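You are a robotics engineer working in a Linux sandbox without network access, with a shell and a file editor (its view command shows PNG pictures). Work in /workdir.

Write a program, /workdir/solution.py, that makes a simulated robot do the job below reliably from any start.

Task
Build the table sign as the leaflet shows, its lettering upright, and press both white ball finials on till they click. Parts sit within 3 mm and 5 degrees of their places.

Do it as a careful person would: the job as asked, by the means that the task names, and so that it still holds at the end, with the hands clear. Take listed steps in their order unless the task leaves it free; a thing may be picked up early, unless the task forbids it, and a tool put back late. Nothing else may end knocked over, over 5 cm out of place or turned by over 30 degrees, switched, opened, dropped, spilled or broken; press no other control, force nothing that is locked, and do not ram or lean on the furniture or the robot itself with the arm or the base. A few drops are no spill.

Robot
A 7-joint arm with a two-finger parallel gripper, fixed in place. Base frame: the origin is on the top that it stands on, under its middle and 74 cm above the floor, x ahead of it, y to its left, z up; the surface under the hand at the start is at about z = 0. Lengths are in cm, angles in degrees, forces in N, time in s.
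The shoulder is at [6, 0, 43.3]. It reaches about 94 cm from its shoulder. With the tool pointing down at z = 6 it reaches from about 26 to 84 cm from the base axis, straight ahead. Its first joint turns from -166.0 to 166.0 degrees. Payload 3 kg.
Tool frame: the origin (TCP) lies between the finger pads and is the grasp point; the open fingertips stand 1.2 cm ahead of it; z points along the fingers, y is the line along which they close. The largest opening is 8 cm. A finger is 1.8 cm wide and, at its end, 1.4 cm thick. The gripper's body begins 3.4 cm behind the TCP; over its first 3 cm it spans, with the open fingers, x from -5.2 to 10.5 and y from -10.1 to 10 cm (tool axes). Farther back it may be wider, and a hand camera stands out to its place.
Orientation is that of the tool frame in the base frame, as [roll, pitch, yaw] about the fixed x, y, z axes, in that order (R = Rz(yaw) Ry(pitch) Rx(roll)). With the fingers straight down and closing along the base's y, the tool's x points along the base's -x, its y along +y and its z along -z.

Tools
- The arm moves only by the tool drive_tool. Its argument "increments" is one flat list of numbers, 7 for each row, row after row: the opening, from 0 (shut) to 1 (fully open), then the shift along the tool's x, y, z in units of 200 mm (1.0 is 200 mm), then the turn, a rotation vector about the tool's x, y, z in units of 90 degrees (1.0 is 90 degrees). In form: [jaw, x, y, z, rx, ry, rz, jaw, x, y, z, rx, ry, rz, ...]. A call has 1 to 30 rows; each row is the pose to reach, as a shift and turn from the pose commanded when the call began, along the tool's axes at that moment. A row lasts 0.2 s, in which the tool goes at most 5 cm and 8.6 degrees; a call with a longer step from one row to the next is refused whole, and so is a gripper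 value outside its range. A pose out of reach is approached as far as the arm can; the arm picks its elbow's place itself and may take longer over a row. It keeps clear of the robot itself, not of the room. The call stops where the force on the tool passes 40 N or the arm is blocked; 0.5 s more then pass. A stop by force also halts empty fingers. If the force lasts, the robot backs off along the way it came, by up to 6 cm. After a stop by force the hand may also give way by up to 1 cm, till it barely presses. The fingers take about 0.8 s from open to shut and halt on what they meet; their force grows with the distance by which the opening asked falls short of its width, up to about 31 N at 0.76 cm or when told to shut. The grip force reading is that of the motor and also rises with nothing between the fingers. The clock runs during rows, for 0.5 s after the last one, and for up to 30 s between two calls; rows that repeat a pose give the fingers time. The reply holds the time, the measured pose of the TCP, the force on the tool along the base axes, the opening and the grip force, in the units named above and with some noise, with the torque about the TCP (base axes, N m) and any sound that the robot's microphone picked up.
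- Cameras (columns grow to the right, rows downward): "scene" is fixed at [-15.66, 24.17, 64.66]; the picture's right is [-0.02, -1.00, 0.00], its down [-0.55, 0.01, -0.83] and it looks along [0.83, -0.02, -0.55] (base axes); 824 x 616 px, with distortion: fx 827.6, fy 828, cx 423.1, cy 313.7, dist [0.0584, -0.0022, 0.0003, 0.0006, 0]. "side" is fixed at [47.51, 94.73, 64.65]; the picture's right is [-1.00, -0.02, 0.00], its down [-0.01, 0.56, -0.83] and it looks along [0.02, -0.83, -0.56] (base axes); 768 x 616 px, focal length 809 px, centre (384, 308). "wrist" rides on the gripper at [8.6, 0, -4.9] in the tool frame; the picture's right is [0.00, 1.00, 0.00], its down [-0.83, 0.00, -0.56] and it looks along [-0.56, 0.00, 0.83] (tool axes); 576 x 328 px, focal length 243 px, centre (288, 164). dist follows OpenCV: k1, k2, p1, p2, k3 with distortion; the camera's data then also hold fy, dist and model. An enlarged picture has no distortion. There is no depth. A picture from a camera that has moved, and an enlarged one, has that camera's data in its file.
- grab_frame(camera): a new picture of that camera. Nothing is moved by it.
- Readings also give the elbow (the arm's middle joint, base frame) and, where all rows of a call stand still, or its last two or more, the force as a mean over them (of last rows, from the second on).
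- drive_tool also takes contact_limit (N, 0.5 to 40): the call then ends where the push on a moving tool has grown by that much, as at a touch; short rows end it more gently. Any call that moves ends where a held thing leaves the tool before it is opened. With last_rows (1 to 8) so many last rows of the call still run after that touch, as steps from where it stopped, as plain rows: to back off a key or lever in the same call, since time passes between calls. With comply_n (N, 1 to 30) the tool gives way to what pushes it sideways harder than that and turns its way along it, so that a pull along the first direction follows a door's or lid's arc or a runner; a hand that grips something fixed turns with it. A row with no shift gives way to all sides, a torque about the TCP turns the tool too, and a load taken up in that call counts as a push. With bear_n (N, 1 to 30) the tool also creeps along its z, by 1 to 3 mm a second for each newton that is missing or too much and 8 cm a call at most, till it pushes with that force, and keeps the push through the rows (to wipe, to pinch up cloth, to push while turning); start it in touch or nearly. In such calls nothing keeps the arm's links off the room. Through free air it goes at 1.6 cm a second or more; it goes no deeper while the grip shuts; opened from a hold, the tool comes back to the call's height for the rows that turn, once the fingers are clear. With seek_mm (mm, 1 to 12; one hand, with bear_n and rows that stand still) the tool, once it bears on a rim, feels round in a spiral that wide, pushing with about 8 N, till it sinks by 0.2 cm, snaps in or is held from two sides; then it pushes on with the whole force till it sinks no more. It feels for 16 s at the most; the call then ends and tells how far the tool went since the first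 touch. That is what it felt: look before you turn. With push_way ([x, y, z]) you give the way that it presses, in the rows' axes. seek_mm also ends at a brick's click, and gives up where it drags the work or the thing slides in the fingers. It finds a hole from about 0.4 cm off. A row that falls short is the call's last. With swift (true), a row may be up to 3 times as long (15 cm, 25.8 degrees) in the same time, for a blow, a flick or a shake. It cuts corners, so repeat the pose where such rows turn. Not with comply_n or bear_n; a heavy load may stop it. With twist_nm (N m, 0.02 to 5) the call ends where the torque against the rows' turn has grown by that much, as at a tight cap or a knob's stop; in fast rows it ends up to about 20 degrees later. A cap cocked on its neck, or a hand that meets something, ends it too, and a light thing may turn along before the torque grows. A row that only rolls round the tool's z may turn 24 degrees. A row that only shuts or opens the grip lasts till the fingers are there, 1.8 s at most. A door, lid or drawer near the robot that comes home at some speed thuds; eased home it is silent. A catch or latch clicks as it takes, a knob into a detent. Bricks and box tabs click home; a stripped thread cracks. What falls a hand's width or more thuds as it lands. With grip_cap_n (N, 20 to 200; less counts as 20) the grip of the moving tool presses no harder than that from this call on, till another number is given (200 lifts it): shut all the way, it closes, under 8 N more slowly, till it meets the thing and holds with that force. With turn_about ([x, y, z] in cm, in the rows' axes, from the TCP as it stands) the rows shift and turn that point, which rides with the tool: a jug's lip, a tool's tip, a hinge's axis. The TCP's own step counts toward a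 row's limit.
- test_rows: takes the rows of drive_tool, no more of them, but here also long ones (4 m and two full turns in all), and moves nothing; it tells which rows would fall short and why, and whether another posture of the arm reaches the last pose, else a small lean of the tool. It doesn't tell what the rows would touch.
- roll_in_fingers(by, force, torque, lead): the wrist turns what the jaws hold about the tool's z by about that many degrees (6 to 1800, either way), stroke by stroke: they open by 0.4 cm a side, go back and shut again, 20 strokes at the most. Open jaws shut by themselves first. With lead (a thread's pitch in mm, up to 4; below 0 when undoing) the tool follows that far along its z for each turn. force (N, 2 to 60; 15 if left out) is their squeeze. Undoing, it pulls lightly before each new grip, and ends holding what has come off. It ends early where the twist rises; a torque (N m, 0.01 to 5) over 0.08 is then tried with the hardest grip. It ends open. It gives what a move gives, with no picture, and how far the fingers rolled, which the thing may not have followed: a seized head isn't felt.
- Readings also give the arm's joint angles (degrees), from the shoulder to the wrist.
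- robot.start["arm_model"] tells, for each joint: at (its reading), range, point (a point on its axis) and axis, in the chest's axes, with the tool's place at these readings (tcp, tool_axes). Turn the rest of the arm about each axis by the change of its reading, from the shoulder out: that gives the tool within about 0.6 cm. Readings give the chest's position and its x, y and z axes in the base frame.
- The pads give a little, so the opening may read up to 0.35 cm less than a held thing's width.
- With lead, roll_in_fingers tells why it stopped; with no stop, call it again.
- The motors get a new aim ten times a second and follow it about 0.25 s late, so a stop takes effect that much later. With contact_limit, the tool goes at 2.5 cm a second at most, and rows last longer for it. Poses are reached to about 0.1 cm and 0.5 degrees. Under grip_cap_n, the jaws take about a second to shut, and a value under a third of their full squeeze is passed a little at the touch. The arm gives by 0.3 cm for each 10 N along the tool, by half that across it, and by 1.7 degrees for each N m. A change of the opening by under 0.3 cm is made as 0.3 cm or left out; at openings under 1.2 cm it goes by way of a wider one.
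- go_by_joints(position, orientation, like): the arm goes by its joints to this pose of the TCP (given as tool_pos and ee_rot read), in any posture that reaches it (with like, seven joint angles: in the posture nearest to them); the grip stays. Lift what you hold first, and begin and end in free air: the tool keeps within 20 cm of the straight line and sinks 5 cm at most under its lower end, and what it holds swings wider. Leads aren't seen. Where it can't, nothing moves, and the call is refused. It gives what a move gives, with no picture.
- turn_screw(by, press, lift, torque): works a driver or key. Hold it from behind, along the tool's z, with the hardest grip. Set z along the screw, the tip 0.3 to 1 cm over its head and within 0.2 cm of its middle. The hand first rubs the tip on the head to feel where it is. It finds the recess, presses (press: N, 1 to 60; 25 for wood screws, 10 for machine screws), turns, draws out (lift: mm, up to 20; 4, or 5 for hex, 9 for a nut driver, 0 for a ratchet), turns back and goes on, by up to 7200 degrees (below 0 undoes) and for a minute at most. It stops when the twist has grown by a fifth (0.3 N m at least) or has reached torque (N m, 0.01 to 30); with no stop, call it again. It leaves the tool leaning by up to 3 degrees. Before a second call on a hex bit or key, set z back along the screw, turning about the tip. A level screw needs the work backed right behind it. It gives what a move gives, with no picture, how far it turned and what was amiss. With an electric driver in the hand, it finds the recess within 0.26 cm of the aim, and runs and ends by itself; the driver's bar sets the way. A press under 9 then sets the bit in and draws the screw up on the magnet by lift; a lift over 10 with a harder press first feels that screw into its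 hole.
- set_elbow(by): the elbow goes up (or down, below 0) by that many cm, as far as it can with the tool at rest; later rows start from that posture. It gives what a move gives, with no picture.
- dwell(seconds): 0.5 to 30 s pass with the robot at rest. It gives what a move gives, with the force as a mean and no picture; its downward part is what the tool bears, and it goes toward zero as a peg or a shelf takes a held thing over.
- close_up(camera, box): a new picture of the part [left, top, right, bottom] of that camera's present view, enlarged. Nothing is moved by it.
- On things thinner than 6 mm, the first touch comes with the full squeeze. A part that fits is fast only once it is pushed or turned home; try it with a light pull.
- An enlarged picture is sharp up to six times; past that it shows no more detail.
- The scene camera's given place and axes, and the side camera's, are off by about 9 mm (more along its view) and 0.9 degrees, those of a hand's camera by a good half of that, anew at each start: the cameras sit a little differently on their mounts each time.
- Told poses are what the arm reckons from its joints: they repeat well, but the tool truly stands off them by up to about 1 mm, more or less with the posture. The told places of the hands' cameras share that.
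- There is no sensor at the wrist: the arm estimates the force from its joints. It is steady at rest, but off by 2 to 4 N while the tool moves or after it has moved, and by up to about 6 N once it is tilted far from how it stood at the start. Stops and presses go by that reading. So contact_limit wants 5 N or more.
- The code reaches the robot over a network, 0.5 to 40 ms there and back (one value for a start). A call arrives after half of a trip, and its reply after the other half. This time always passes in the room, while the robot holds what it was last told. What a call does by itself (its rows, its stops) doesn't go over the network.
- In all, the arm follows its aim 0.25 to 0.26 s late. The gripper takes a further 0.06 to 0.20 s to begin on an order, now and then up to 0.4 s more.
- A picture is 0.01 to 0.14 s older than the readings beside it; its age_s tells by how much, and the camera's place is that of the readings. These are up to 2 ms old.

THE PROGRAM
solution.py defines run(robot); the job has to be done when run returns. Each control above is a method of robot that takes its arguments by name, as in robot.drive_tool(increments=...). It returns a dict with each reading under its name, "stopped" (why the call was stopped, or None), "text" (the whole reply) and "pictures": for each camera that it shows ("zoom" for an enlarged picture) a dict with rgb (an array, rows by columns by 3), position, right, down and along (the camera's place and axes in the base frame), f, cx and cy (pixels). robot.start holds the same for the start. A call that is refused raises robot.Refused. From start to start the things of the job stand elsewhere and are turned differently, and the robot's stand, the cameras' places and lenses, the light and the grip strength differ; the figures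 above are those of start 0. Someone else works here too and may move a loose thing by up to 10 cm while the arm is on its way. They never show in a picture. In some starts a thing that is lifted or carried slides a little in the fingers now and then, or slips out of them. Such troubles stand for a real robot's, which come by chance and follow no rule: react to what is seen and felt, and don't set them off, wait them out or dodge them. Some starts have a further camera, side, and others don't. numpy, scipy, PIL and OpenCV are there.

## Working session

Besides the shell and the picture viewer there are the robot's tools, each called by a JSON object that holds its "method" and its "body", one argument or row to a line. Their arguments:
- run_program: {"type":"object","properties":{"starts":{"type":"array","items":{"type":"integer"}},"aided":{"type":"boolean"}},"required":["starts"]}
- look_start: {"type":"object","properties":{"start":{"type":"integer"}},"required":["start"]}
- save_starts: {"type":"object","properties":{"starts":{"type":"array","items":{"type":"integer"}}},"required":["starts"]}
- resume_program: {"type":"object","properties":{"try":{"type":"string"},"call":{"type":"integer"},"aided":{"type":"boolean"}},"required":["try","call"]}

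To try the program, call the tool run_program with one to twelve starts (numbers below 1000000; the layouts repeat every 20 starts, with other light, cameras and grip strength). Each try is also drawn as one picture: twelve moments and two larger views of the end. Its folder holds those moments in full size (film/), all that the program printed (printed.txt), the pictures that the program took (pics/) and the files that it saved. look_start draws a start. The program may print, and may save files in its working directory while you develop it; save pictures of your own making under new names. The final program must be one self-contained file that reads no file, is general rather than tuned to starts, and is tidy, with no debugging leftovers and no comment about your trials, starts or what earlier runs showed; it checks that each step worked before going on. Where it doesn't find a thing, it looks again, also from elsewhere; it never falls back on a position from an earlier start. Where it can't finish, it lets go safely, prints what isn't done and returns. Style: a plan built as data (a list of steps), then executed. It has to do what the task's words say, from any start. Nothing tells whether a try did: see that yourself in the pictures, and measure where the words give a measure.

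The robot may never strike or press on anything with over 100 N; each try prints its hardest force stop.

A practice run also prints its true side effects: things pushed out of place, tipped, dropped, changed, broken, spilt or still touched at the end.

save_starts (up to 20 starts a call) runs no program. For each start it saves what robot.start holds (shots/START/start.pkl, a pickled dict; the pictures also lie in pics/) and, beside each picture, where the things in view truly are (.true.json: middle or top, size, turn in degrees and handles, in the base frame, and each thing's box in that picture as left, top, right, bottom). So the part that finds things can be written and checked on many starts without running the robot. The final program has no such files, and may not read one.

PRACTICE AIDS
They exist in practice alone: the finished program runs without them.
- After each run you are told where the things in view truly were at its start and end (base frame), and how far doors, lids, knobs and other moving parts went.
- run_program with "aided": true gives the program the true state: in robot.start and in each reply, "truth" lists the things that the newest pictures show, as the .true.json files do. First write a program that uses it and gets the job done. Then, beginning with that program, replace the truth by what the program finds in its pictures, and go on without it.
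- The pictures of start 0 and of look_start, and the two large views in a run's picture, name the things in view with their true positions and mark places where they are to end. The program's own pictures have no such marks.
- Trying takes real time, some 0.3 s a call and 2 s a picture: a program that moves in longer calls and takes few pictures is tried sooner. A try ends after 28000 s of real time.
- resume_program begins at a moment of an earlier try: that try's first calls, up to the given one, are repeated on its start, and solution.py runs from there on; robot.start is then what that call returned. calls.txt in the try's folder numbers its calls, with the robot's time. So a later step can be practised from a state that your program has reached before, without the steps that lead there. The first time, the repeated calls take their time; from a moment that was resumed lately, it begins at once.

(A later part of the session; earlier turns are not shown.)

```bash
cd /workdir && ls && wc -l src/*.py && cat src/a_head.py src/b_shape.py src/c_kit.py src/d_arm.py src/e_hand.py
```

```text
__pycache__
build.sh
dbg.sh
fm.py
fm2.py
fm3.py
m1.py
m2.py
m3.py
m4.py
meas.py
mont.py
off.py
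pf.py
pics
runs
s10.py
s11.py
s12.py
s13.py
s14.py
s15.py
s16.py
s17.py
s2.py
s3.py
s4.py
s5.py
s6.py
s7.py
s8.py
s9.py
shots
solution.py
src
start0
tmp
x1.py
x2.py
x3.py
x4.py
x5.py
x6.py
xlib.py
   81 src/a_head.py
   82 src/b_shape.py
   99 src/c_kit.py
   82 src/d_arm.py
   66 src/e_hand.py
  194 src/f_vision.py
   67 src/fa_spot.py
   43 src/g_eyes.py
  114 src/h_space.py
  216 src/i_scout.py
  215 src/j_build.py
   19 src/z_debug.py
 1278 total
"""Build the table sign: two posts into the foot, the board into their grooves, a finial on each post.

Lengths are in cm, angles in degrees, forces in N. A pose is a 4 x 4 matrix in the base frame.
"""
import functools
import itertools
from collections import namedtuple

import cv2
import numpy as np
from scipy.spatial import ConvexHull
from scipy.spatial.transform import Rotation


class Trouble(Exception):
    """A step did not work; the message says what was seen or felt."""


class Lost(Trouble):
    """A part has left the fingers."""


# ---------------------------------------------------------------- poses

UP = np.array([0.0, 0.0, 1.0])


def pose(position=(0, 0, 0), turn=(0, 0, 0)):
    """A pose from a position and a rotation vector."""
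    result = np.eye(4)
    result[:3, :3] = cv2.Rodrigues(np.radians(np.asarray(turn, float)))[0]
    result[:3, 3] = position
    return result


def flat(x, y, z=0.0, yaw=0.0):
    return pose((x, y, z), (0, 0, yaw))


def inverse(frame):
    result = np.eye(4)
    result[:3, :3] = frame[:3, :3].T
    result[:3, 3] = -frame[:3, :3].T @ frame[:3, 3]
    return result


def carry(frame, points):
    return np.asarray(points, float) @ frame[:3, :3].T + frame[:3, 3]


def shifted(frame, by):
    return pose(by) @ frame


def raised(frame, by):
    return shifted(frame, UP * by)


def turn_of(frame):
    return Rotation.from_matrix(frame[:3, :3]).as_rotvec(degrees=True)


def heading(vector):
    return np.degrees(np.arctan2(vector[1], vector[0]))


def lean_of(frame):
    return np.degrees(np.arccos(np.clip(frame[2, 2], -1, 1)))


def wrap(angle):
    return (angle + 180) % 360 - 180


def norm(vector, axis=-1):
    return np.linalg.norm(vector, axis=axis)


def unit(vector):
    vector = np.asarray(vector, float)
    return vector / np.maximum(norm(vector)[..., None], 1e-9)


# ---------------------------------------------------------------- shapes

def box(xs, ys, zs):
    return np.array(list(itertools.product(xs, ys, zs)), float)


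def prism(outline, zs):
    return np.array([(x, y, z) for x, y in outline for z in zs], float)


def rounded(length, width, radius):
    angles = np.radians(np.arange(4)[:, None] * 90 + np.linspace(0, 90, 4)).ravel()
    corners = np.repeat([(1, 1), (-1, 1), (-1, -1), (1, -1)], 4, 0) * (length / 2 - radius, width / 2 - radius)
    return corners + radius * np.c_[np.cos(angles), np.sin(angles)]


def lathe(profile, x=0.0):
    angles = np.radians(np.arange(0, 360, 15))
    return np.array([(x + r * np.cos(a), r * np.sin(a), z) for r, z in profile for a in angles])


def rim(x, length, width, z):
    """The edges of a rectangular opening in a top face."""
    corners = np.array([(1, 1, 0), (-1, 1, 0), (-1, -1, 0), (1, -1, 0)]) * (length / 2, width / 2, 0) + (x, 0, z)
    return [(a, b, UP, UP, True) for a, b in zip(corners, np.roll(corners, -1, 0))]


def solid_edges(corners):
    """The edges of a convex solid: both ends, the normals of both faces, and whether it is a crease."""
    hull = ConvexHull(corners)
    edges = []
    for face, others in enumerate(hull.neighbors):
        for k, other in enumerate(others):
            one, two = hull.equations[face, :3], hull.equations[other, :3]
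            if other > face and one @ two < 0.9999:
                a, b = corners[np.delete(hull.simplices[face], k)]
                edges.append((a, b, one, two, one @ two < 0.5))
    return edges


class Shape:
    """Convex solids that block sight and the hand, and points on the edges that a camera can see."""

    def __init__(self, solids, edges=None, spacing=0.25):
        self.solids = solids
        self.planes = [np.unique(ConvexHull(s).equations.round(4), axis=0) for s in solids]
        self.corners = np.vstack(solids)
        self.middle = (self.corners.min(0) + self.corners.max(0)) / 2
        self.radius = norm(self.corners - self.middle).max()
        if edges is None:
            edges = [edge for solid in solids for edge in solid_edges(solid)]
        rows = []
        for a, b, one, two, crease in edges:
            count = max(1, round(norm(b - a) / spacing))
            for share in (np.arange(count) + 0.5) / count:
                rows.append(np.r_[a + share * (b - a), unit(b - a), one, two, crease])
        rows = np.array(rows).reshape(-1, 13)
        self.points, self.tangents, self.one, self.two = np.split(rows[:, :12], 4, axis=1)
        self.crease = rows[:, 12] > 0

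    def facing(self, eye):
        sight = unit(eye - self.points)
        one, two = (sight * self.one).sum(1) > 0, (sight * self.two).sum(1) > 0
        return (one != two) | (self.crease & one)

    def hides(self, eye, points, margin):
        """Which points have one of the solids, grown by the margin, between them and the eye."""
        hidden = np.zeros(len(points), bool)
        for planes in self.planes:
            start = points @ planes[:, :3].T + planes[:, 3] - margin
            rate = (eye - points) @ planes[:, :3].T
            cross = -start / np.where(np.abs(rate) < 1e-9, 1e-9, rate)
            enter = np.where(rate <= -1e-9, cross, 0).max(1, initial=0)
            leave = np.where(rate > -1e-9, cross, 1).min(1, initial=1)
            hidden |= enter < leave
        return hidden

    def distance(self, points):
        """A lower bound on how far each point lies outside the shape."""
        return np.min([(points @ p[:, :3].T + p[:, 3]).max(-1) for p in self.planes], axis=0)


# ---------------------------------------------------------------- the kit's parts

MAX_OPENING = 8.0
FOOT_TOP, SOCKET_X = 3.2, 6.65
TENON, POST_TOP, PEG_X, PEG_TOP = 1.8, 13.6, 0.5, 14.6
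RACK_TOP, RACK_X = 2.55, 3.2
EASEL_TOP, BOARD_IN_EASEL, BOARD_REST, BOARD_THICKNESS = 3.1, 7.2, 6.0, 0.35
BALL_MIDDLE, BALL_TOP = 1.05, 2.2


def slab(length, width, top, corner, openings=()):
    """A block that lies on the table. Shadows blur its lower edges, so only the upper ones count."""
    corners = prism(rounded(length, width, corner), (0, top))
    edges = [edge for edge in solid_edges(corners) if min(edge[0][2], edge[1][2]) > 0]
    return Shape([corners], edges + [edge for opening in openings for edge in rim(*opening, top)], 0.3)


def post_shape():
    """Upright, the origin under the tenon and the groove toward -x."""
    shaft = box((-1.1, 1.1), (-0.9, 0.9), (TENON, POST_TOP))
    tenon = np.vstack([box((-0.7, 0.7), (-0.6, 0.6), (0.12, TENON)), box((-0.58, 0.58), (-0.48, 0.48), (0,))])
    peg = lathe([(0.3, POST_TOP), (0.3, PEG_TOP - 0.2), (0.2, PEG_TOP)], PEG_X)
    edges = [e for e in solid_edges(shaft) if not (e[0][0] < 0 and e[1][0] < 0 and e[0][2] == e[1][2])]
    edges += [e for e in solid_edges(tenon) if min(e[0][2], e[1][2]) < TENON]
    edges += [e for e in solid_edges(peg) if max(e[0][2], e[1][2]) > POST_TOP]
    edges.append((np.array((-0.1, -0.3, POST_TOP)), np.array((-0.1, 0.3, POST_TOP)), UP, UP, True))
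    for z, (y, end) in itertools.product((TENON, POST_TOP), ((-0.9, -0.5), (0.9, 0.5))):
        edges.append((np.array((-1.1, y, z)), np.array((-1.1, end, z)), (-1, 0, 0), UP * np.sign(z - 7), True))
    return Shape([shaft, tenon, peg], edges, 0.12)


def board_shape():
    """Upright in the x-z plane, the origin at its middle."""
    eighth = np.array([(0, 6.48), (0.3, 6.08), (0.5, 5.9), (0.8, 5.68), (1.1, 5.56), (1.4, 5.53), (1.8, 5.55),
                       (2.3, 5.67), (2.8, 5.82), (3.3, 5.94), (3.8, 5.99), (4.2, 5.97), (4.6, 5.85), (5.0, 5.63),
                       (5.33, 5.33)])
    quarter = np.vstack([eighth, eighth[-2:0:-1, ::-1]])
    quarter = np.c_[quarter[:, 0], np.zeros(len(quarter)), quarter[:, 1]]
    outline = np.vstack([carry(pose(turn=(0, angle, 0)), quarter) for angle in (0, 90, 180, 270)])
    across, half = np.array([0.0, 1.0, 0.0]), BOARD_THICKNESS / 2
    normals = unit(np.cross(np.roll(outline, -1, 0) - outline, across))
    edges = []
    for a, b, normal, last in zip(outline, np.roll(outline, -1, 0), normals, np.roll(normals, 1, 0)):
        edges += [(a + half * face, b + half * face, normal, face, True) for face in (across, -across)]
        edges += [(a - half * across, a + half * across, normal, last, normal @ last < 0.5)] * 3
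    core, points = rounded(11, 11, 1.5), [(6.45, 0), (0, 6.45), (-6.45, 0), (0, -6.45)]
    lobes = [rounded(4, 4, 1.9) + (x, z) for x in (-3.93, 3.93) for z in (-3.93, 3.93)]
    return Shape([prism(part, (-half, half))[:, (0, 2, 1)] for part in (core, points, *lobes)], edges, 0.1)


def leaflet_shape():
    """A card that leans back over a base plate, its print toward -y."""
    front, ridge, back = (-9.65, 0.35), (5.5, 26.45), (9.75, 0.1)
    corners = np.array([(x, y, z) for x in (-21, 21) for y, z in (front, ridge, back)], float)
    pairs = ((0, 3), (1, 4), (2, 5), (0, 1), (3, 4), (0, 2), (3, 5))
    return Shape([corners], [(corners[a], corners[b], UP, UP, True) for a, b in pairs], 0.7)


def finger_shape(side):
    """One finger in the tool frame, its pad's face at y = 0."""
    pad = box((-0.9, 0.9), (0, side * 1.44), (-0.45, 1.2))
    stem = np.vstack([box((-0.9, 0.9), (side * 0.8, side * 1.6), (-0.45,)), box((-1.05, 1.05), (side * 0.9, side * 3), (-3.4,))])
    return Shape([pad, stem], [])


def finger_lines(side):
    """The edges of a finger that the wrist camera sees."""
    lines = np.array([(0.788, 0.080, 1.105, 0.810, 1.360, 1.103), (0.898, 0.943, -0.417, 0.885, 0.950, 0.763),
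                      (0.892, 1.438, -0.417, 0.893, 1.427, 0.763), (0.876, 0.300, -0.475, 0.871, 0.850, -0.478),
                      (-0.869, 0.060, -0.477, -0.876, 0.800, -0.493), (-0.803, 0.809, -0.524, 0.797, 0.806, -0.531),
                      (0.914, 1.588, -0.578, 0.962, 1.997, -1.262), (-0.804, -0.012, -0.492, -0.353, -0.004, -0.492)])
    core = box((-0.1, 0.1), (side * 0.4, side * 0.5), (0.3, 0.4))
    front = (1, 0, 0)
    return Shape([core], [(a, b, front, front, True) for a, b in lines.reshape(-1, 2, 3) * (1, side, 1)], 0.04)


FOOT = slab(20, 8, FOOT_TOP, 0.6, [(-SOCKET_X, 1.44, 1.24), (SOCKET_X, 1.44, 1.24), (0, 2.56, 0.52)])
RACK = slab(13, 6, RACK_TOP, 0.3)
EASEL = slab(15, 4.45, EASEL_TOP, 0.3, [(0, 13.1, 0.44)])
POST = post_shape()
BOARD = board_shape()
BALL = Shape([lathe([(0.88, 0), (1.1, 0.45), (1.155, 1.05), (1.085, 1.45), (0.88, 1.8), (0.54, 2.06), (0.15, BALL_TOP)])], spacing=0.15)
LEAFLET = leaflet_shape()
PLINTH = Shape([box((-20, 15.5), (-12, 24), (5.5, 10.5)), box((-12, 15), (-9, 9), (0, 30))], [])
FINGERS = {side: finger_shape(side) for side in (-1, 1)}
FINGER_LINES = {side: finger_lines(side) for side in (-1, 1)}

POST_HEAD = box((-1.1, 1.1), (-0.9, 0.9), (POST_TOP - 1.5, PEG_TOP))
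BOARD_EDGE = np.array([[(6, 0, -3.8), (6, 0, 3.8)], [(6, 0, 3.8), (5.3, 0, 5.3)],
                       [(5.3, 0, 5.3), (3.8, 0, 6)], [(3.8, 0, 6), (1, 0, 5.6)]])

GROUPS = {
    "foot": [("foot", FOOT, np.eye(4))],
    "rack": [("rack", RACK, np.eye(4))] + [("post", POST, flat(x, 0, 0.7)) for x in (-RACK_X, RACK_X)],
    "easel": [("easel", EASEL, np.eye(4)), ("board", BOARD, flat(0, 0, BOARD_IN_EASEL))],
    "finial": [("finial", BALL, np.eye(4))],
}


# ---------------------------------------------------------------- the arm's geometry

class Arm:
    """Kinematics of the arm, for many postures at once. Postures are planned with the elbow on top."""

    def __init__(self, start):
        model = start["arm_model"]
        chest = np.eye(4)
        chest[:3, :3], chest[:3, 3] = np.array(start["chest axes"]).T, start["chest position"]
        self.at = np.array(model["at"], float)
        self.low, self.high = np.array(model["range"], float).T
        self.points = carry(chest, model["point"])
        self.axes = unit(np.array(model["axis"]) @ chest[:3, :3].T)
        self.tool = np.eye(4)
        self.tool[:3, :3] = Rotation.from_matrix(chest[:3, :3] @ np.array(model["tool_axes"]).T).as_matrix()
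        self.tool[:3, 3] = carry(chest, model["tcp"])
        self.base = self.points[0] * (1, 1, 0)

    def chain(self, joints):
        """The tool's pose and each joint's point and axis."""
        frame = np.tile(np.eye(4), (len(joints), 1, 1))
        points, axes = np.zeros((2, len(joints), 7, 3))
        for k, angles in enumerate((joints - self.at).T):
            points[:, k] = frame[:, :3, :3] @ self.points[k] + frame[:, :3, 3]
            axes[:, k] = frame[:, :3, :3] @ self.axes[k]
            step = np.tile(np.eye(4), (len(joints), 1, 1))
            step[:, :3, :3] = Rotation.from_rotvec(angles[:, None] * self.axes[k], degrees=True).as_matrix()
            step[:, :3, 3] = self.points[k] - step[:, :3, :3] @ self.points[k]
            frame = frame @ step
        return frame @ self.tool, points, axes

    def solve(self, goals, seed=None):
        """Joint angles for each goal, and by how much they miss it."""
        goals = np.asarray(goals)
        low, high = self.low + 3, self.high - 3
        low[3], low[5], low[6], high[6] = 38, 6, -720, 720
        if seed is None:
            bearing = heading((goals[:, :3, 3] - self.base).T)
            joints = np.tile([0.0, 15, 0, 120, 0, 50, 0], (len(goals), 1))
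            joints[:, 0] = bearing
            joints[:, 6] = wrap(bearing - heading(-goals[:, :3, 0].T))
        else:
            joints = np.broadcast_to(seed, (len(goals), 7)).astype(float)
        for _ in range(20):
            tools, points, axes = self.chain(joints)
            turn = Rotation.from_matrix(goals[:, :3, :3] @ tools[:, :3, :3].transpose(0, 2, 1)).as_rotvec()
            error = np.c_[goals[:, :3, 3] - tools[:, :3, 3], 40 * turn]
            rates = np.concatenate([np.cross(axes, tools[:, None, :3, 3] - points), 40 * axes], axis=2)
            rates[:, 2] = 0
            for _ in range(2):
                square = rates @ rates.transpose(0, 2, 1) + 4 * np.eye(7)
                step = np.degrees(np.linalg.solve(square, rates @ error[..., None])[..., 0])
                rates[((joints <= low) & (step < 0)) | ((joints >= high) & (step > 0))] = 0
            joints = np.clip(joints + np.clip(step, -20, 20), low, high)
            joints[:, 2] *= 0.5
        if seed is None:
            middle = (self.low[6] + self.high[6]) / 2
            joints[:, 6] = middle + wrap(joints[:, 6] - middle)
        return joints, norm(error)

    def strain(self, joints, miss):
        """A cost that grows near joint limits, a stretched elbow and a straight wrist."""
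        spare = np.minimum(joints - self.low, self.high - joints)
        spare[:, 3] = np.minimum(2.5 * (self.high[3] - joints[:, 3]), joints[:, 3] - 33)
        spare[:, 5] = np.minimum(spare[:, 5], joints[:, 5])
        cost = (np.maximum(1 - spare / 25, 0) ** 2).sum(1) * 6 + (joints[:, 4] / 90) ** 2
        return cost + np.where((miss > 0.15) | (spare.min(1) < 7), 1000 + miss, 0)


def hand_balls(opening):
    """The hand as balls in the tool frame: x, y, z and radius."""
    half = opening / 2
    balls = [(8.8, 0, -5.7, 2.3), (5.5, 0, -7.5, 1.5), (0, 0, -15, 7.5)]
    balls += [(-3.4, y, z, 2) for y in (-1.2, 1.2) for z in (-5.6, -8)]
    balls += [(x, y, -4.9, 1.5) for x in (-1, 1) for y in np.linspace(-8.8, 8.8, 13)]
    balls += [(0, y, -7.6, 3.2) for y in np.linspace(-7.2, 7.2, 7)]
    for side in (-1, 1):
        balls += [(x, side * (half + 0.7), z, 0.72) for x in (-0.3, 0.3) for z in (0.55, -0.5)]
        balls += [(0, side * (half + 1.4), -1.7, 1.1), (0, side * (half + 1.7), -2.8, 1.2)]
    return np.array(balls)


# ---------------------------------------------------------------- moving the hand

def line(start, goal, step, turn=7.5):
    """Evenly spaced poses after start, the last of them goal."""
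    move = inverse(start) @ goal
    shift, spin = move[:3, 3], turn_of(move)
    count = int(max(1, np.ceil(norm(shift) / step), np.ceil(norm(spin) / turn)))
    return [start @ pose(shift * k / count, spin * k / count) for k in range(1, count + 1)]


class Hand:
    """Drives the tool and keeps the newest readings. aim is the pose that was last commanded."""

    def __init__(self, robot):
        self.robot = robot
        self.read(robot.start)
        self.aim = self.tool
        self.jaw = min(self.opening / MAX_OPENING, 1.0)

    def read(self, reply):
        self.tool = pose(reply["tool_pos"])
        self.tool[:3, :3] = Rotation.from_euler("xyz", reply["ee_rot"], degrees=True).as_matrix()
        self.joints = np.array(reply["joint angles"], float)
        self.force = np.array(reply["contact_force"], float)
        self.opening = reply["gripper_width"]
        self.stopped = reply["stopped"]
        self.text = reply["text"]
        debug("   t", reply["t"], "p", reply["tool_pos"], "F", reply["contact_force"], "w", self.opening, "q", self.joints.round().astype(int).tolist(), [l for l in self.text.split("\n") if not l.startswith(("t:", "tool_pos", "ee_rot", "contact_force", "torque", "gripper_", "joint", "elbow", "chest", "mean f"))] or "")  # DEBUG

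    def drive(self, poses, **options):
        """Goes through the poses, one row each. Tells whether the hand got to the last one."""
        while poses:
            steps = [inverse(self.aim) @ p for p in poses[:30]]
            steps = list(itertools.takewhile(lambda s: norm(turn_of(s)) < 165, steps))
            rows = [[self.jaw, *(s[:3, 3] / 20), *(turn_of(s) / 90)] for s in steps]
            self.read(self.robot.drive_tool(increments=np.ravel(rows).tolist(), **options))
            self.aim, poses = poses[len(steps) - 1], poses[len(steps):]
            lag = inverse(self.aim) @ self.tool
            if self.stopped or norm(lag[:3, 3]) > 1.5 or norm(turn_of(lag)) > 4:
                self.aim = self.tool
                return False
        return True

    def go(self, goal, step=3.0, **options):
        return self.drive(line(self.aim, goal, step), **options)

    def feel(self, goal, step=0.5, limit=8):
        """Goes to the goal unless something pushes back first."""
        return self.go(goal, step, contact_limit=limit)

    def set_opening(self, width):
        self.jaw = min(width / MAX_OPENING, 1.0)
        self.drive([self.aim] * 4)

    def rest(self):
        """Lets the arm come to rest in free air; later moves start from where it then stands."""
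        self.read(self.robot.dwell(seconds=0.5))
        self.aim = self.tool

    def swing(self, goal, joints):
        """Goes to the goal by the joints, ending in the posture nearest to the given one."""
        angles = Rotation.from_matrix(goal[:3, :3]).as_euler("xyz", degrees=True)
        self.read(self.robot.go_by_joints(position=goal[:3, 3].tolist(), orientation=angles.tolist(), like=joints.tolist()))
        self.rest()
```

```bash
cd /workdir && cat src/f_vision.py src/fa_spot.py src/g_eyes.py
```

```text
# ---------------------------------------------------------------- pictures

def camera_pose(picture):
    frame = pose(picture["position"])
    axes = np.array([picture["right"], picture["down"], picture["along"]]).T
    frame[:3, :3] = Rotation.from_matrix(axes).as_matrix()
    return frame


def sample(image, pixels):
    """The image's values at pixel positions of shape (rows, columns, 2)."""
    grid = (pixels - 0.5).astype(np.float32)
    return cv2.remap(image, grid[..., 0], grid[..., 1], cv2.INTER_LINEAR, borderMode=cv2.BORDER_CONSTANT)


def doubled(normals):
    """Directions as doubled angles, so that opposite ones are equal."""
    x, y = normals.T
    return np.c_[x * x - y * y, 2 * x * y]


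class View:
    """A picture, the pose of its camera, and where the hand was."""

    def __init__(self, picture, frame, tool, opening):
        self.rgb = picture["rgb"]
        self.size = np.array(self.rgb.shape[1::-1])
        self.focus = np.array([picture["f"], picture.get("fy", picture["f"])])
        self.centre = np.array([picture["cx"], picture["cy"]])
        self.barrel = picture.get("dist", (0.0, 0.0))[:2]
        self.frame, self.tool, self.opening = frame, tool, opening
        self.eye = frame[:3, 3]

    def project(self, points):
        local = (points - self.eye) @ self.frame[:3, :3]
        plane = local[..., :2] / np.maximum(local[..., 2:], 1e-3)
        square = np.minimum((plane ** 2).sum(-1, keepdims=True), 2)
        return self.centre + self.focus * plane * (1 + self.barrel[0] * square + self.barrel[1] * square ** 2)

    def shows(self, pixels, border=0):
        return ((pixels > border) & (pixels < self.size - border)).all(-1)

    def tones(self):
        return cv2.GaussianBlur(np.sqrt(self.rgb.astype(np.float32) + 4), (0, 0), 0.9)

    def warmth(self):
        """High on everything white or wooden, low on the table and on what is dark."""
        return 2 * np.log(self.tones[..., 0]) - 0.8 * np.log(self.tones[..., 2])

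    def grain(self):
        """The gradient that noise alone gives."""
        return float(np.median(norm(self.tones[:, 2:] - self.tones[:, :-2]))) + 0.01

    def directions(self):
        """Edge directions as doubled angles, of length near 1 on any clear edge."""
        dx, dy = (cv2.Sobel(self.tones, cv2.CV_32F, *axis, scale=0.25) for axis in ((1, 0), (0, 1)))
        xx, yy, xy = (dx * dx).sum(2), (dy * dy).sum(2), (dx * dy).sum(2)
        level = cv2.dilate(xx + yy, np.ones((5, 5))) + (4 * self.grain) ** 2
        return np.dstack([(xx - yy) / level, 2 * xy / level])

    def edges_near(self, pixels, normals, reach):
        """How far along each normal the nearest clear edge lies, and how clear it is."""
        offsets = np.arange(-reach - 2, reach + 3)
        across = pixels[:, None] + offsets[:, None] * normals[:, None]
        along = normals[:, None, ::-1] * (1, -1)
        profile = np.mean([sample(self.tones, across + k * along) for k in (-1.5, 0, 1.5)], axis=0)
        slope = norm(profile[:, 2:] - profile[:, :-2])
        before, here, after = slope[:, :-2], slope[:, 1:-1], slope[:, 2:]
        offsets = offsets[2:-2]
        peaks = np.where((here >= before) & (here >= after), here, 0)
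        best = np.arange(len(pixels)), np.argmax(peaks * np.exp(-(offsets / reach) ** 2 * 1.5), axis=1)
        fine = 0.5 * (before - after)[best] / np.minimum((before - 2 * here + after)[best], -1e-6)
        gaps = offsets[best[1]] + np.clip(fine, -1, 1)
        found = sample(self.directions, across[best[0], best[1] + 2][None])[0]
        parallel = (unit(found) * doubled(normals)).sum(1) > 0.6
        return gaps, parallel * np.clip(peaks[best] / self.grain / 2.5 - 0.6, 0, 1)


# ---------------------------------------------------------------- fitting a shape's edges to pictures

class Part:
    """A shape and its pose: in the base frame, or in the tool frame while it is held."""

    def __init__(self, name, shape, frame=None, held=False):
        self.name, self.shape, self.frame, self.held = name, shape, frame, held
        self.mounted = False

    def at(self, tool):
        return tool @ self.frame if self.held else self.frame


def fingers(opening, shapes=FINGERS):
    return [Part("finger", shapes[side], pose((0, side * opening / 2, 0)), held=True) for side in (-1, 1)]


def trace(parts, change, pivot, view, blockers):
    """The parts' visible edge points in a view: pixels, normals, and pixel rates for a shift and a turn."""
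    parent = view.tool if parts[0].held else np.eye(4)
    placed = [(part.shape, parent @ change @ part.frame) for part in parts]
    points, tangents = [], []
    for shape, frame in placed:
        keep = shape.facing(carry(inverse(frame), view.eye))
        points.append(carry(frame, shape.points[keep]))
        tangents.append(shape.tangents[keep] @ frame[:3, :3].T)
    points, tangents = np.vstack(points), np.vstack(tangents)
    keep = view.shows(view.project(points), 4)
    points, tangents = points[keep], tangents[keep]
    hiders = [(*item, -0.01) for item in placed] + [(p.shape, p.at(view.tool), 0.06) for p in blockers]
    for shape, frame, margin in hiders:
        back = inverse(frame)
        keep = ~shape.hides(carry(back, view.eye), carry(back, points), margin)
        points, tangents = points[keep], tangents[keep]
    pixels = view.project(points)
    along = view.project(points + 0.01 * tangents) - pixels
    arm = points - carry(parent, pivot)
    moves = [axis + 0 * arm for axis in parent[:3, :3].T]
    moves += [np.radians(np.cross(axis, arm)) for axis in parent[:3, :3].T]
    rates = np.stack([(view.project(points + 0.01 * move) - pixels) * 100 for move in moves], axis=-1)
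    stretch = np.sqrt(norm(along) / max(norm(along).max(initial=0), 1e-9))
    return pixels, unit(along)[:, ::-1] * (1, -1), rates, stretch


def nudge(pivot, step):
    return pose(pivot + step[:3], step[3:]) @ pose(-pivot)


def align(traces, views, spread, random):
    """The shift and turn, within the spread, that lays the traced edges on edges of the same direction."""
    middle, scatter = np.zeros(6), np.diag(spread ** 2)
    best = middle
    for _ in range(7):
        tries = random.multivariate_normal(middle, scatter, 1500)
        tries[0] = best
        score, count = np.zeros(len(tries)), 1e-9
        for (pixels, normals, rates, weight), view in zip(traces, views):
            if len(pixels) < 3:
                continue
            pick = random.permutation(len(pixels))[:160]
            moved = pixels[pick] + np.einsum("nij,kj->kni", rates[pick], tries)
            sway = np.median(np.einsum("kni,ni->kn", moved - pixels[pick], normals[pick]).std(0))
            blur = np.clip(sway / 5, 0.8, 12)
            found = sample(cv2.GaussianBlur(view.directions, (0, 0), blur), moved) * (1 + blur / 2)
            score += (found * doubled(normals[pick])).sum(-1) @ weight[pick]
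            count += weight[pick].sum()
        score = score / count - 0.004 * ((tries / spread) ** 2).sum(1)
        elite = tries[np.argsort(-score)[:40]]
        best, middle = elite[0], elite[:10].mean(0)
        scatter = 0.8 * np.cov(elite.T) + 0.1 * scatter
    return best


def fit(parts, views, spread, blockers=(), pivot=None):
    """Fits parts, as one rigid body, to the edges in the views.

    spread tells how far it may be off: along and about the axes of the frame that it is given in.
    Returns the change of pose and the share of its visible edges that the pictures confirm.
    """
    spread = np.array(spread, float)
    pivot = parts[0].frame[:3, 3] if pivot is None else np.array(pivot, float)

    def traced(total):
        return [trace(parts, nudge(pivot, total), pivot + total[:3], view, blockers) for view in views]

    def refine(total):
        for reach in (7, 5, 4, 3, 3):
            rows = [(np.einsum("ni,nij->nj", normals, rates), *view.edges_near(pixels, normals, reach), weight,
                     norm(rates[:, 0, :3]))
                    for (pixels, normals, rates, weight), view in zip(traced(total), views) if len(pixels)]
            if sum(len(row[0]) for row in rows) < 20:
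                return np.eye(4), 0.0
            rates, gaps, clear, weight, scale = (np.concatenate(column) for column in zip(*rows))
            step = np.zeros(6)
            for _ in range(5):
                left = gaps - rates @ step
                trust = 0.3 * weight * clear / (1 + (left / (reach / 4)) ** 2)
                square = (rates.T * trust) @ rates + np.diag(spread ** -2)
                step = np.linalg.solve(square, (rates.T * trust) @ gaps - total / spread ** 2)
            total = total + step
        confirmed = np.minimum(3 * clear, 1) / (1 + (left / np.clip(0.025 * scale, 1.3, 2.5)) ** 4)
        return nudge(pivot, total), float(np.average(confirmed, weights=weight))

    random, first = np.random.default_rng(0), traced(np.zeros(6))
    best = refine(np.zeros(6))
    for _ in range(3):
        best = max(best, refine(align(first, views, spread, random)), key=lambda result: result[1])
        if best[1] > 0.85:
            break
    return best


# ---------------------------------------------------------------- spotting things in wide pictures

Pattern = namedtuple("Pattern", "outlines cell yaws")
"""Level outlines, each a height and corners that have the brighter side on their left; the search's steps."""


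def oblong(length, width, x=0.0):
    return np.array([(1, 1), (-1, 1), (-1, -1), (1, -1), (1, 1)]) * (length / 2, width / 2) + (x, 0)


PATTERNS = {
    "foot": Pattern([(FOOT_TOP, oblong(20, 8)), (FOOT_TOP, oblong(2.56, 0.52)[::-1])]
                    + [(FOOT_TOP, oblong(1.44, 1.24, x)[::-1]) for x in (-SOCKET_X, SOCKET_X)], 0.4, range(0, 180, 4)),
    "rack": Pattern([(RACK_TOP, oblong(13, 6))], 0.4, range(0, 180, 5)),
    "easel": Pattern([(EASEL_TOP, oblong(15, 4.45))], 0.4, range(0, 180, 5)),
    "finial": Pattern([(BALL_MIDDLE, lathe([(1.2, 0)])[np.arange(25) % 24, :2])], 0.25, [0]),
    "leaflet": Pattern([(0.35, [(-21, -8), (-21, -9.65), (21, -9.65), (21, -8)]), (26.45, [(21, 5.5), (-21, 5.5)])]
                       + [(z, [(x, y - x / 7), (x, y + x / 7)]) for z, y in ((7, -5.8), (18, 0.6)) for x in (-21, 21)],
                       0.7, range(0, 360, 3)),
}


def slopes(views, grid, height):
    """Which way things get brighter and redder, on a level plane as the views show it."""
    points = np.dstack([grid, np.full(grid.shape[:2], height)])
    total = np.zeros(grid.shape, np.float32)
    for view in views:
        pixels = view.project(points)
        plane = cv2.GaussianBlur(sample(view.warmth, pixels), (0, 0), 0.7)
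        slope = np.dstack([cv2.Sobel(plane, cv2.CV_32F, *axis, scale=0.25) for axis in ((1, 0), (0, 1))])
        seen = cv2.erode(view.shows(pixels, 2).astype(np.uint8), np.ones((7, 7)))
        total += slope * (seen / (norm(slope) + 0.08))[..., None]
    return total / len(views)


def spot(pattern, views, middle, radius):
    """Yields the poses where the pattern's outlines fit best, each with its score."""
    steps = np.arange(-radius, radius, pattern.cell)
    grid = np.dstack(np.meshgrid(steps, steps)) + middle[:2]
    strokes = {}
    for height, corners in pattern.outlines:
        for a, b in zip(np.array(corners, float), corners[1:]):
            count = int(np.ceil(2 * norm(b - a) / pattern.cell))
            left = np.array([a[1] - b[1], b[0] - a[0]]) / count
            strokes.setdefault(height, []).extend((a + (k + 0.5) / count * (b - a), left) for k in range(count))
    strokes = {height: np.array(rows) for height, rows in strokes.items()}
    length = sum(norm(rows[:, 1]).sum() for rows in strokes.values())
    maps = {height: cv2.split(slopes(views, grid, height)) for height in strokes}
    best, turns = np.full(grid.shape[:2], -1.0), np.zeros(grid.shape[:2])
    for yaw in pattern.yaws:
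        score = 0
        for height, rows in strokes.items():
            points, normals = (rows @ flat(0, 0, 0, yaw)[:2, :2].T).transpose(1, 0, 2)
            cells = np.round(points / pattern.cell).astype(int)
            half = np.abs(cells).max()
            for image, weights in zip(maps[height], normals.T):
                kernel = np.zeros((2 * half + 1, 2 * half + 1), np.float32)
                np.add.at(kernel, (half + cells[:, 1], half + cells[:, 0]), weights / length)
                score = score + cv2.filter2D(image, -1, kernel, borderType=cv2.BORDER_CONSTANT)
        turns[score > best] = yaw
        best = np.maximum(best, score)
    while best.max() > 0.15:
        cell = np.unravel_index(best.argmax(), best.shape)
        yield flat(*grid[cell], 0, turns[cell]), best[cell]
        best[norm(grid - grid[cell]) < 7 * pattern.cell] = 0


# ---------------------------------------------------------------- the cameras

class Eyes:
    """Takes pictures. mount is what the wrist camera truly sits off its told place, in the tool frame."""

    def __init__(self, robot, hand):
        self.robot, self.hand = robot, hand
        self.first = robot.start["pictures"]
        self.seat = inverse(hand.tool) @ camera_pose(self.first["wrist"])
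        self.mount = np.eye(4)

    def view(self, camera, picture, tool=None):
        frame = camera_pose(picture)
        if camera == "wrist":
            tool = frame @ inverse(self.seat) if tool is None else tool
            frame = tool @ self.mount @ self.seat
        view = View(picture, frame, self.hand.tool if tool is None else tool, self.hand.opening)
        view.camera, view.picture = camera, picture  # DEBUG
        return view

    def expected(self, camera="wrist", tool=None):
        """The view that the camera has now, or would have from the given tool pose, without a new picture."""
        return self.view(camera, self.first[camera], self.hand.tool if tool is None else tool)

    def whole(self, camera="wrist"):
        return logged(self.view(camera, self.robot.grab_frame(camera=camera)["pictures"][camera]))

    def close(self, points, slack, camera="wrist"):
        """An enlarged picture of the points and slack cm around them, or None where they are out of view."""
        wide = self.expected(camera)
        pixels = wide.project(points)
        inside = wide.shows(pixels)
        if not inside.any():
            return None
        pad = slack * wide.focus[0] / norm(points[inside] - wide.eye).mean()
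        pixels = np.clip(pixels, 0, wide.size)
        low, high = pixels.min(0) - pad, pixels.max(0) + pad
        half = wide.size / 2 * np.clip(((high - low) / wide.size).max(), 1 / 6, 0.95)
        middle = np.clip((low + high) / 2, half, wide.size - half)
        window = np.r_[middle - half, middle + half].astype(int).tolist()
        return logged(self.view(camera, self.robot.close_up(camera=camera, box=window)["pictures"]["zoom"]))
```

```bash
cd /workdir && cat src/h_space.py src/i_scout.py
```

```text
# ---------------------------------------------------------------- finding room for the arm

def upright_tool(position, yaw, tilt=0.0):
    """Fingers down, the camera toward yaw; a tilt swings the fingers toward the camera's side."""
    return flat(*position, yaw) @ pose(turn=(180, 0, 0)) @ pose(turn=(0, tilt, 0))


def balls_of(part):
    """A held part as balls in the tool frame."""
    points = part.shape.points[::max(1, len(part.shape.points) // 60)]
    return np.c_[carry(part.frame, points), np.full(len(points), 0.3)]


class Space:
    """Knows what stands where, and how much room a posture leaves."""

    MARGIN = 17.0

    def __init__(self, arm):
        self.arm = arm
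        self.parts = [Part("plinth", PLINTH, np.eye(4))]
        self.sites = []

    def standing(self):
        return [part for part in self.parts if not part.held]

    def fence(self):
        """The arm stays near the robot and the places of the job: walls may stand beyond."""
        ring = lathe([(self.MARGIN, 0)])[:, :2]
        sites = np.vstack([self.arm.base[:2] + 0.7 * ring, *self.sites])
        return ConvexHull((sites[:, None] + ring).reshape(-1, 2)).equations

    def room(self, joints, opening, target=None, load=None):
        """The least gap in each posture. The fingers may touch the target."""
        tools, points, _ = self.arm.chain(joints)
        balls = hand_balls(opening) if load is None else np.vstack([hand_balls(opening), balls_of(load)])
        centres = np.einsum("nij,bj->nbi", tools[:, :3, :3], balls[:, :3]) + tools[:, None, :3, 3]
        links = [points[:, 4] + share * (points[:, 3] - points[:, 4]) for share in (0, 0.25, 0.5)]
        links.append(tools[:, :3, 3] - 22 * tools[:, :3, 2])
        centres = np.concatenate([centres, np.stack(links, axis=1)], axis=1)
        radii = np.r_[balls[:, 3], np.full(len(links), 7.0)]
        bulky = np.r_[(balls[:, 2] < -4) & (balls[:, 3] > 1), np.ones(len(links), bool)]
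        fence = self.fence()
        gaps = np.minimum(centres[..., 2], -(centres[..., :2] @ fence[:, :2].T + fence[:, 2]).max(-1)) - radii
        if target is not None:
            gaps[:, ~bulky] = np.inf
        for part in self.standing():
            local = carry(inverse(part.frame), centres)
            near = (norm(local - part.shape.middle) - radii < part.shape.radius + 4) & (bulky | (part is not target))
            gaps[near] = np.minimum(gaps[near], part.shape.distance(local[near]) - (near * radii)[near])
        return gaps.min(1)

    def costs(self, tools, opening, target=None, joints=None):
        """A cost for each way of doing something, given as a short run of tool poses; and its first posture."""
        tools = np.asarray(tools)
        total, first = np.zeros(len(tools)), None
        for poses in tools.transpose(1, 0, 2, 3):
            joints, miss = self.arm.solve(poses, joints)
            first = joints if first is None else first
            cost = self.arm.strain(joints, miss)
            fine = cost < 1000
            gap = self.room(joints[fine], opening, target) if fine.any() else np.zeros(0)
            cost[fine] += 8 * np.maximum(1 - gap / 3, 0) ** 2 + np.where(gap < 0.25, 500 - 20 * gap, 0)
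            total = np.maximum(total, cost)
        return total, first

    def hidden(self, eyes, points, target):
        """For each place of the camera, the share of the points that other things hide."""
        others = [(part.shape, inverse(part.frame)) for part in self.standing() if part is not target]
        return np.array([np.any([shape.hides(carry(back, eye), carry(back, points), 0.3) for shape, back in others], axis=0).mean()
                         for eye in eyes])

    def route(self, start, tool, goal, opening, load):
        """Tool poses that lead from the posture start to the pose goal, over everything in between."""
        end, _ = self.arm.solve([goal])
        hang = 1.5 if load is None else max(1.5, tool[2, 3] - carry(load.at(tool), load.shape.corners)[:, 2].min())
        near = norm(goal[:2, 3] - tool[:2, 3]) < 4 and np.abs(end[0] - start).max() < 60
        best = None
        for level in ([0] if near else []) + [20, 25, 30, 36]:
            stops = [start]
            for frame, seed in ((tool, start), (goal, end[0])):
                rise = level + hang - frame[2, 3]
                if rise > 0.5:
                    lifts = [raised(frame, rise * share) for share in (0.35, 0.7, 1)]
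                    stops += list(self.arm.solve(lifts, seed)[0])[::1 if frame is tool else -1]
            stops.append(end[0])
            joints = np.vstack([np.linspace(a, b, int(np.abs(b - a).max() / 1.0) + 2)[1:]
                                for a, b in zip(stops, stops[1:])])
            gaps = self.room(np.vstack([start, joints[::2], end]), opening, load=load)
            lack = min(2.5, gaps[0] - 0.3, gaps[-1] - 0.3) - gaps.min()
            if best is None or lack < best[0]:
                best = lack, gaps.min(), joints
            if lack <= 0:
                break
        debug("route level", level, "lack %.1f gap %.1f" % best[:2], end.round().tolist())  # DEBUG
        if best[0] > 0 and best[1] < 0.5:
            raise Trouble("there is no free way for the arm")
        return thinned([tool, *self.arm.chain(best[2])[0][:-1], goal])


def thinned(path):
    """Keeps as few poses of a dense path as the rows allow, closer together at both ends."""
    lengths = [max(norm(m[:3, 3]) / 3.6, norm(turn_of(m)) / 6.8) for m in map(lambda a, b: inverse(a) @ b, path, path[1:])]
    marks = np.r_[0, np.cumsum(lengths) + 1e-6 * np.arange(1, len(path))]
    count = int(np.ceil(marks[-1])) + 2
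    speeds = np.minimum(1, 0.4 * np.minimum(np.arange(1, count + 1), np.arange(count, 0, -1)))
    poses = []
    for index in np.interp(np.cumsum(speeds) / speeds.sum() * marks[-1], marks, np.arange(len(path))):
        k = min(int(index), len(path) - 2)
        move = inverse(path[k]) @ path[k + 1]
        poses.append(path[k] @ pose(move[:3, 3] * (index - k), turn_of(move) * (index - k)))
    return poses


# ---------------------------------------------------------------- getting about and looking

SURVEY_HEIGHT = 42.0


def on_table(shift, turn):
    """The spread of a thing that stands level at a known height."""
    return shift, shift, 0.02, 0.01, 0.01, turn


class Scout:
    """Moves the arm about in free air, and finds and measures things."""

    def __init__(self, robot):
        self.hand, self.arm = Hand(robot), Arm(robot.start)
        self.eyes, self.space = Eyes(robot, self.hand), Space(self.arm)
        self.space.sites.append(self.hand.tool[:2, 3])
        self.bearing = heading(self.hand.tool[:3, 3] - self.arm.base)

    def named(self, name):
        return [part for part in self.space.parts if part.name == name]

    def load(self):
        return next((part for part in self.space.parts if part.held), None)

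    def sign(self):
        return self.named("foot") + [part for part in self.space.parts if part.mounted]

    def check_grip(self):
        part = self.load()
        if part and self.hand.opening < KINDS[part.name].width - 0.2:
            part.held = False
            self.space.parts.remove(part)
            debug("LOST", part.name, truth("", "scene"))  # DEBUG
            raise Lost(f"the {part.name} is not in the fingers", part, self.hand.tool @ part.frame)

    def rise(self, height):
        if self.hand.tool[2, 3] < height - 1:
            self.hand.go(raised(self.hand.aim, height - self.hand.aim[2, 3]))
        self.hand.rest()

    def unfold(self):
        """Brings the elbow on top, which the planned postures count on."""
        self.rise(SURVEY_HEIGHT)
        goal = self.vantage(self.bearing, 38)
        joints = self.arm.solve([goal])[0][0]
        self.hand.swing(goal, joints)

    def travel(self, goal):
        hand = self.hand
        for tried in range(2):
            if tried or abs(np.sin(np.radians(hand.joints[1])) * hand.joints[2]) > 25:
                self.unfold()
            there = hand.drive(self.space.route(hand.joints, hand.aim, goal, hand.opening, self.load()))
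            stopped = hand.stopped
            hand.rest()
            self.check_grip()
            if there:
                hand.go(goal)
                return hand.rest()
            if stopped and "force" in stopped:
                break
        raise Trouble(f"the arm did not get there ({stopped})")

    def pictures(self, part, *spots, slack=0.7):
        """Enlarged pictures of some spots on a part, or of all of it."""
        frame = part.at(self.hand.tool)
        TAG[0] = part.name + ("-held" if part.held else "")  # DEBUG
        views = [self.eyes.close(carry(frame, spot), slack) for spot in spots or [part.shape.corners]]
        return [view for view in views if view]

    def compare(self, parts, views, spread):
        others = [part for part in self.space.parts if part not in parts] + fingers(self.hand.opening)
        change, quality = fit(parts, views, spread, others, (0, 0, 0.4) if parts[0].held else None)
        debug("fit", [p.name for p in parts], "held" * parts[0].held, "q %.2f" % quality, np.round((change @ parts[0].frame - parts[0].frame)[:3, 3], 2), np.round(turn_of(change), 1), "->", show((self.hand.tool if parts[0].held else np.eye(4)) @ change @ parts[0].frame), "L%d" % len(LOG))  # DEBUG
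        return change, quality

    def measure(self, parts, views, spread, least=0.6):
        """Moves the parts to where the views show them. Tells whether they do show them."""
        change, quality = self.compare(parts, views, spread)
        if quality >= least:
            for part in parts:
                part.frame = change @ part.frame
        return quality >= least

    def calibrate(self):
        """Learns how the wrist camera sits, from its view of the fingers."""
        hand, eyes = self.hand, self.eyes
        hand.set_opening(MAX_OPENING)
        eyes.mount = np.eye(4)
        views = [view for finger in fingers(hand.opening) for view in self.pictures(finger, finger.shape.solids[0], slack=0.5)]
        change, quality = fit(fingers(hand.opening, FINGER_LINES), views, (0.6, 0.4, 0.6, 0.5, 0.5, 0.5), (), eyes.seat[:3, 3])
        debug("mount q", quality)  # DEBUG
        eyes.mount = inverse(change)
        return quality > 0.8

    def vantage(self, bearing, radius, turn=0, tilt=10):
        """A high pose from which the wrist camera looks outward over the table."""
        bearing = np.clip(bearing, -120, 120)
        outward = flat(0, 0, 0, bearing)[:3, 0]
        self.space.sites.append((self.arm.base + (radius - 4) * outward)[:2])
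        return upright_tool(self.arm.base + radius * outward + UP * SURVEY_HEIGHT, bearing + 180 + turn, tilt)

    def overhead(self, point, turn=0):
        """A high pose from which the wrist camera looks down at a point."""
        way = point[:2] - self.arm.base[:2]
        return self.vantage(heading(way), np.clip(norm(way), 30, 66), turn, 22)

    def tour(self, near=None):
        """Moves from one vantage to the next and yields the view from each."""
        def stops():
            if near is not None:
                yield from (self.overhead(near, turn) for turn in (0, 80, -80))
            yield from (self.vantage(self.bearing + aside, 38, -aside / 2) for aside in (0, -28, 28))
            for part in self.named("rack") + self.named("easel") + self.named("foot"):
                yield from (self.overhead(part.frame[:3, 3], turn) for turn in (70, -70))
            yield from (self.vantage(self.bearing + aside, 34) for aside in (-60, 60, -100, 100))

        for goal in stops():
            if self.space.costs([[goal]], self.hand.opening)[0][0] < 100:
                self.travel(goal)
                TAG[0] = "wide"  # DEBUG
                yield self.eyes.whole()

    def spots(self, name, view, least, moved=()):
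        """The likeliest places of a thing in a view, leaving out those where something else is known to be."""
        others = [part for part in self.space.standing() if part not in moved]
        found = spot(PATTERNS[name], [view], self.arm.base, 92)
        for frame, score in itertools.islice(found, 8):
            top = carry(frame, UP[None] * PATTERNS[name].outlines[0][0])
            taken = any(part.shape.hides(carry(inverse(part.frame), view.eye), carry(inverse(part.frame), top), 0)[0]
                        for part in others)
            if score > least and not taken:
                debug("spot", name, show(frame), round(score, 2))  # DEBUG
                yield frame

    def recognise(self, name, view):
        """Looks for a thing in the view from where the hand stands, and confirms it in an enlarged picture."""
        for frame in itertools.islice(self.spots(name, view, 0.62 if name == "finial" else 0.45), 3):
            parts = [Part(label, shape, frame @ place) for label, shape, place in GROUPS[name]]
            points = np.vstack([carry(part.frame, part.shape.corners) for part in parts])
            if view.shows(view.project(points)).mean() > 0.6:
                views = [self.eyes.close(points, 1.5)]
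                if self.measure(parts, views, on_table(0.4, 0.01 if name == "finial" else 2.5), 0.7):
                    self.space.parts += parts
                    self.space.sites.append(frame[:2, 3])
                    for post in parts[1:] if name == "rack" else ():
                        self.check_groove(post, views)
                    return True
        return False

    def check_groove(self, post, views):
        """Turns the post round if the views fit that better. Tells whether it did."""
        ways = [post.frame, post.frame @ flat(0, 0, 0, 180)]
        qualities = []
        for post.frame in ways:
            qualities.append(self.compare([post], views, on_table(0.1, 0.5))[1])
        turned = qualities[1] > qualities[0]
        post.frame = ways[int(turned)]
        return turned

    def find_leaflets(self, views):
        for frame, _ in itertools.islice(spot(PATTERNS["leaflet"], views, self.arm.base, 115), 4):
            leaflet = Part("leaflet", LEAFLET, frame)
            if self.measure([leaflet], views, on_table(1.2, 2), 0.55):
                if all(norm((leaflet.frame - other.frame)[:2, 3]) > 20 for other in self.named("leaflet")):
                    self.space.parts.append(leaflet)

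    def survey(self):
        """Finds the foot, both stands with what they hold, and the leaflets."""
        scene = self.eyes.whole("scene")
        sight = scene.eye - scene.frame[:3, 2] * scene.eye[2] / scene.frame[2, 2]
        foot = next(self.spots("foot", scene, 0.58), pose(sight))
        self.bearing = heading(foot[:3, 3] - self.arm.base)
        self.unfold()
        views, calibrated = [], False
        for view in self.tour():
            if not calibrated:
                calibrated = self.calibrate()
                view = self.eyes.whole()
                if not calibrated:
                    continue
            views.append(view)
            missing = [name for name in ("foot", "rack", "easel") if not (self.named(name) or self.recognise(name, view))]
            if len(views) >= 3 and not missing:
                self.find_leaflets(views)
                if self.named("leaflet") or len(views) > 6:
                    return
        raise Trouble(f"the {' and the '.join(missing)} could not be found" if views else "the fingers are not seen")

    def find_finial(self, near=None):
        for view in self.tour(near):
            if self.recognise("finial", view):
                return
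        raise Trouble("no loose finial could be found")

    def find_sign(self):
        """Finds the foot, with all that it carries, after it was moved."""
        sign = self.sign()
        old = sign[0].frame
        for view in self.tour(old[:3, 3]):
            for frame in itertools.islice(self.spots("foot", view, 0.4, sign), 2):
                if frame[:3, 0] @ old[:3, 0] < 0:
                    frame = frame @ flat(0, 0, 0, 180)
                change = frame @ inverse(sign[0].frame)
                for part in sign:
                    part.frame = change @ part.frame
                if self.measure(sign, self.pictures(sign[0], slack=2), on_table(0.4, 2.5), 0.7):
                    self.space.sites.append(frame[:2, 3])
                    return
                change = old @ inverse(frame)
                for part in sign:
                    part.frame = change @ part.frame
        raise Trouble("the foot could not be found again")
```

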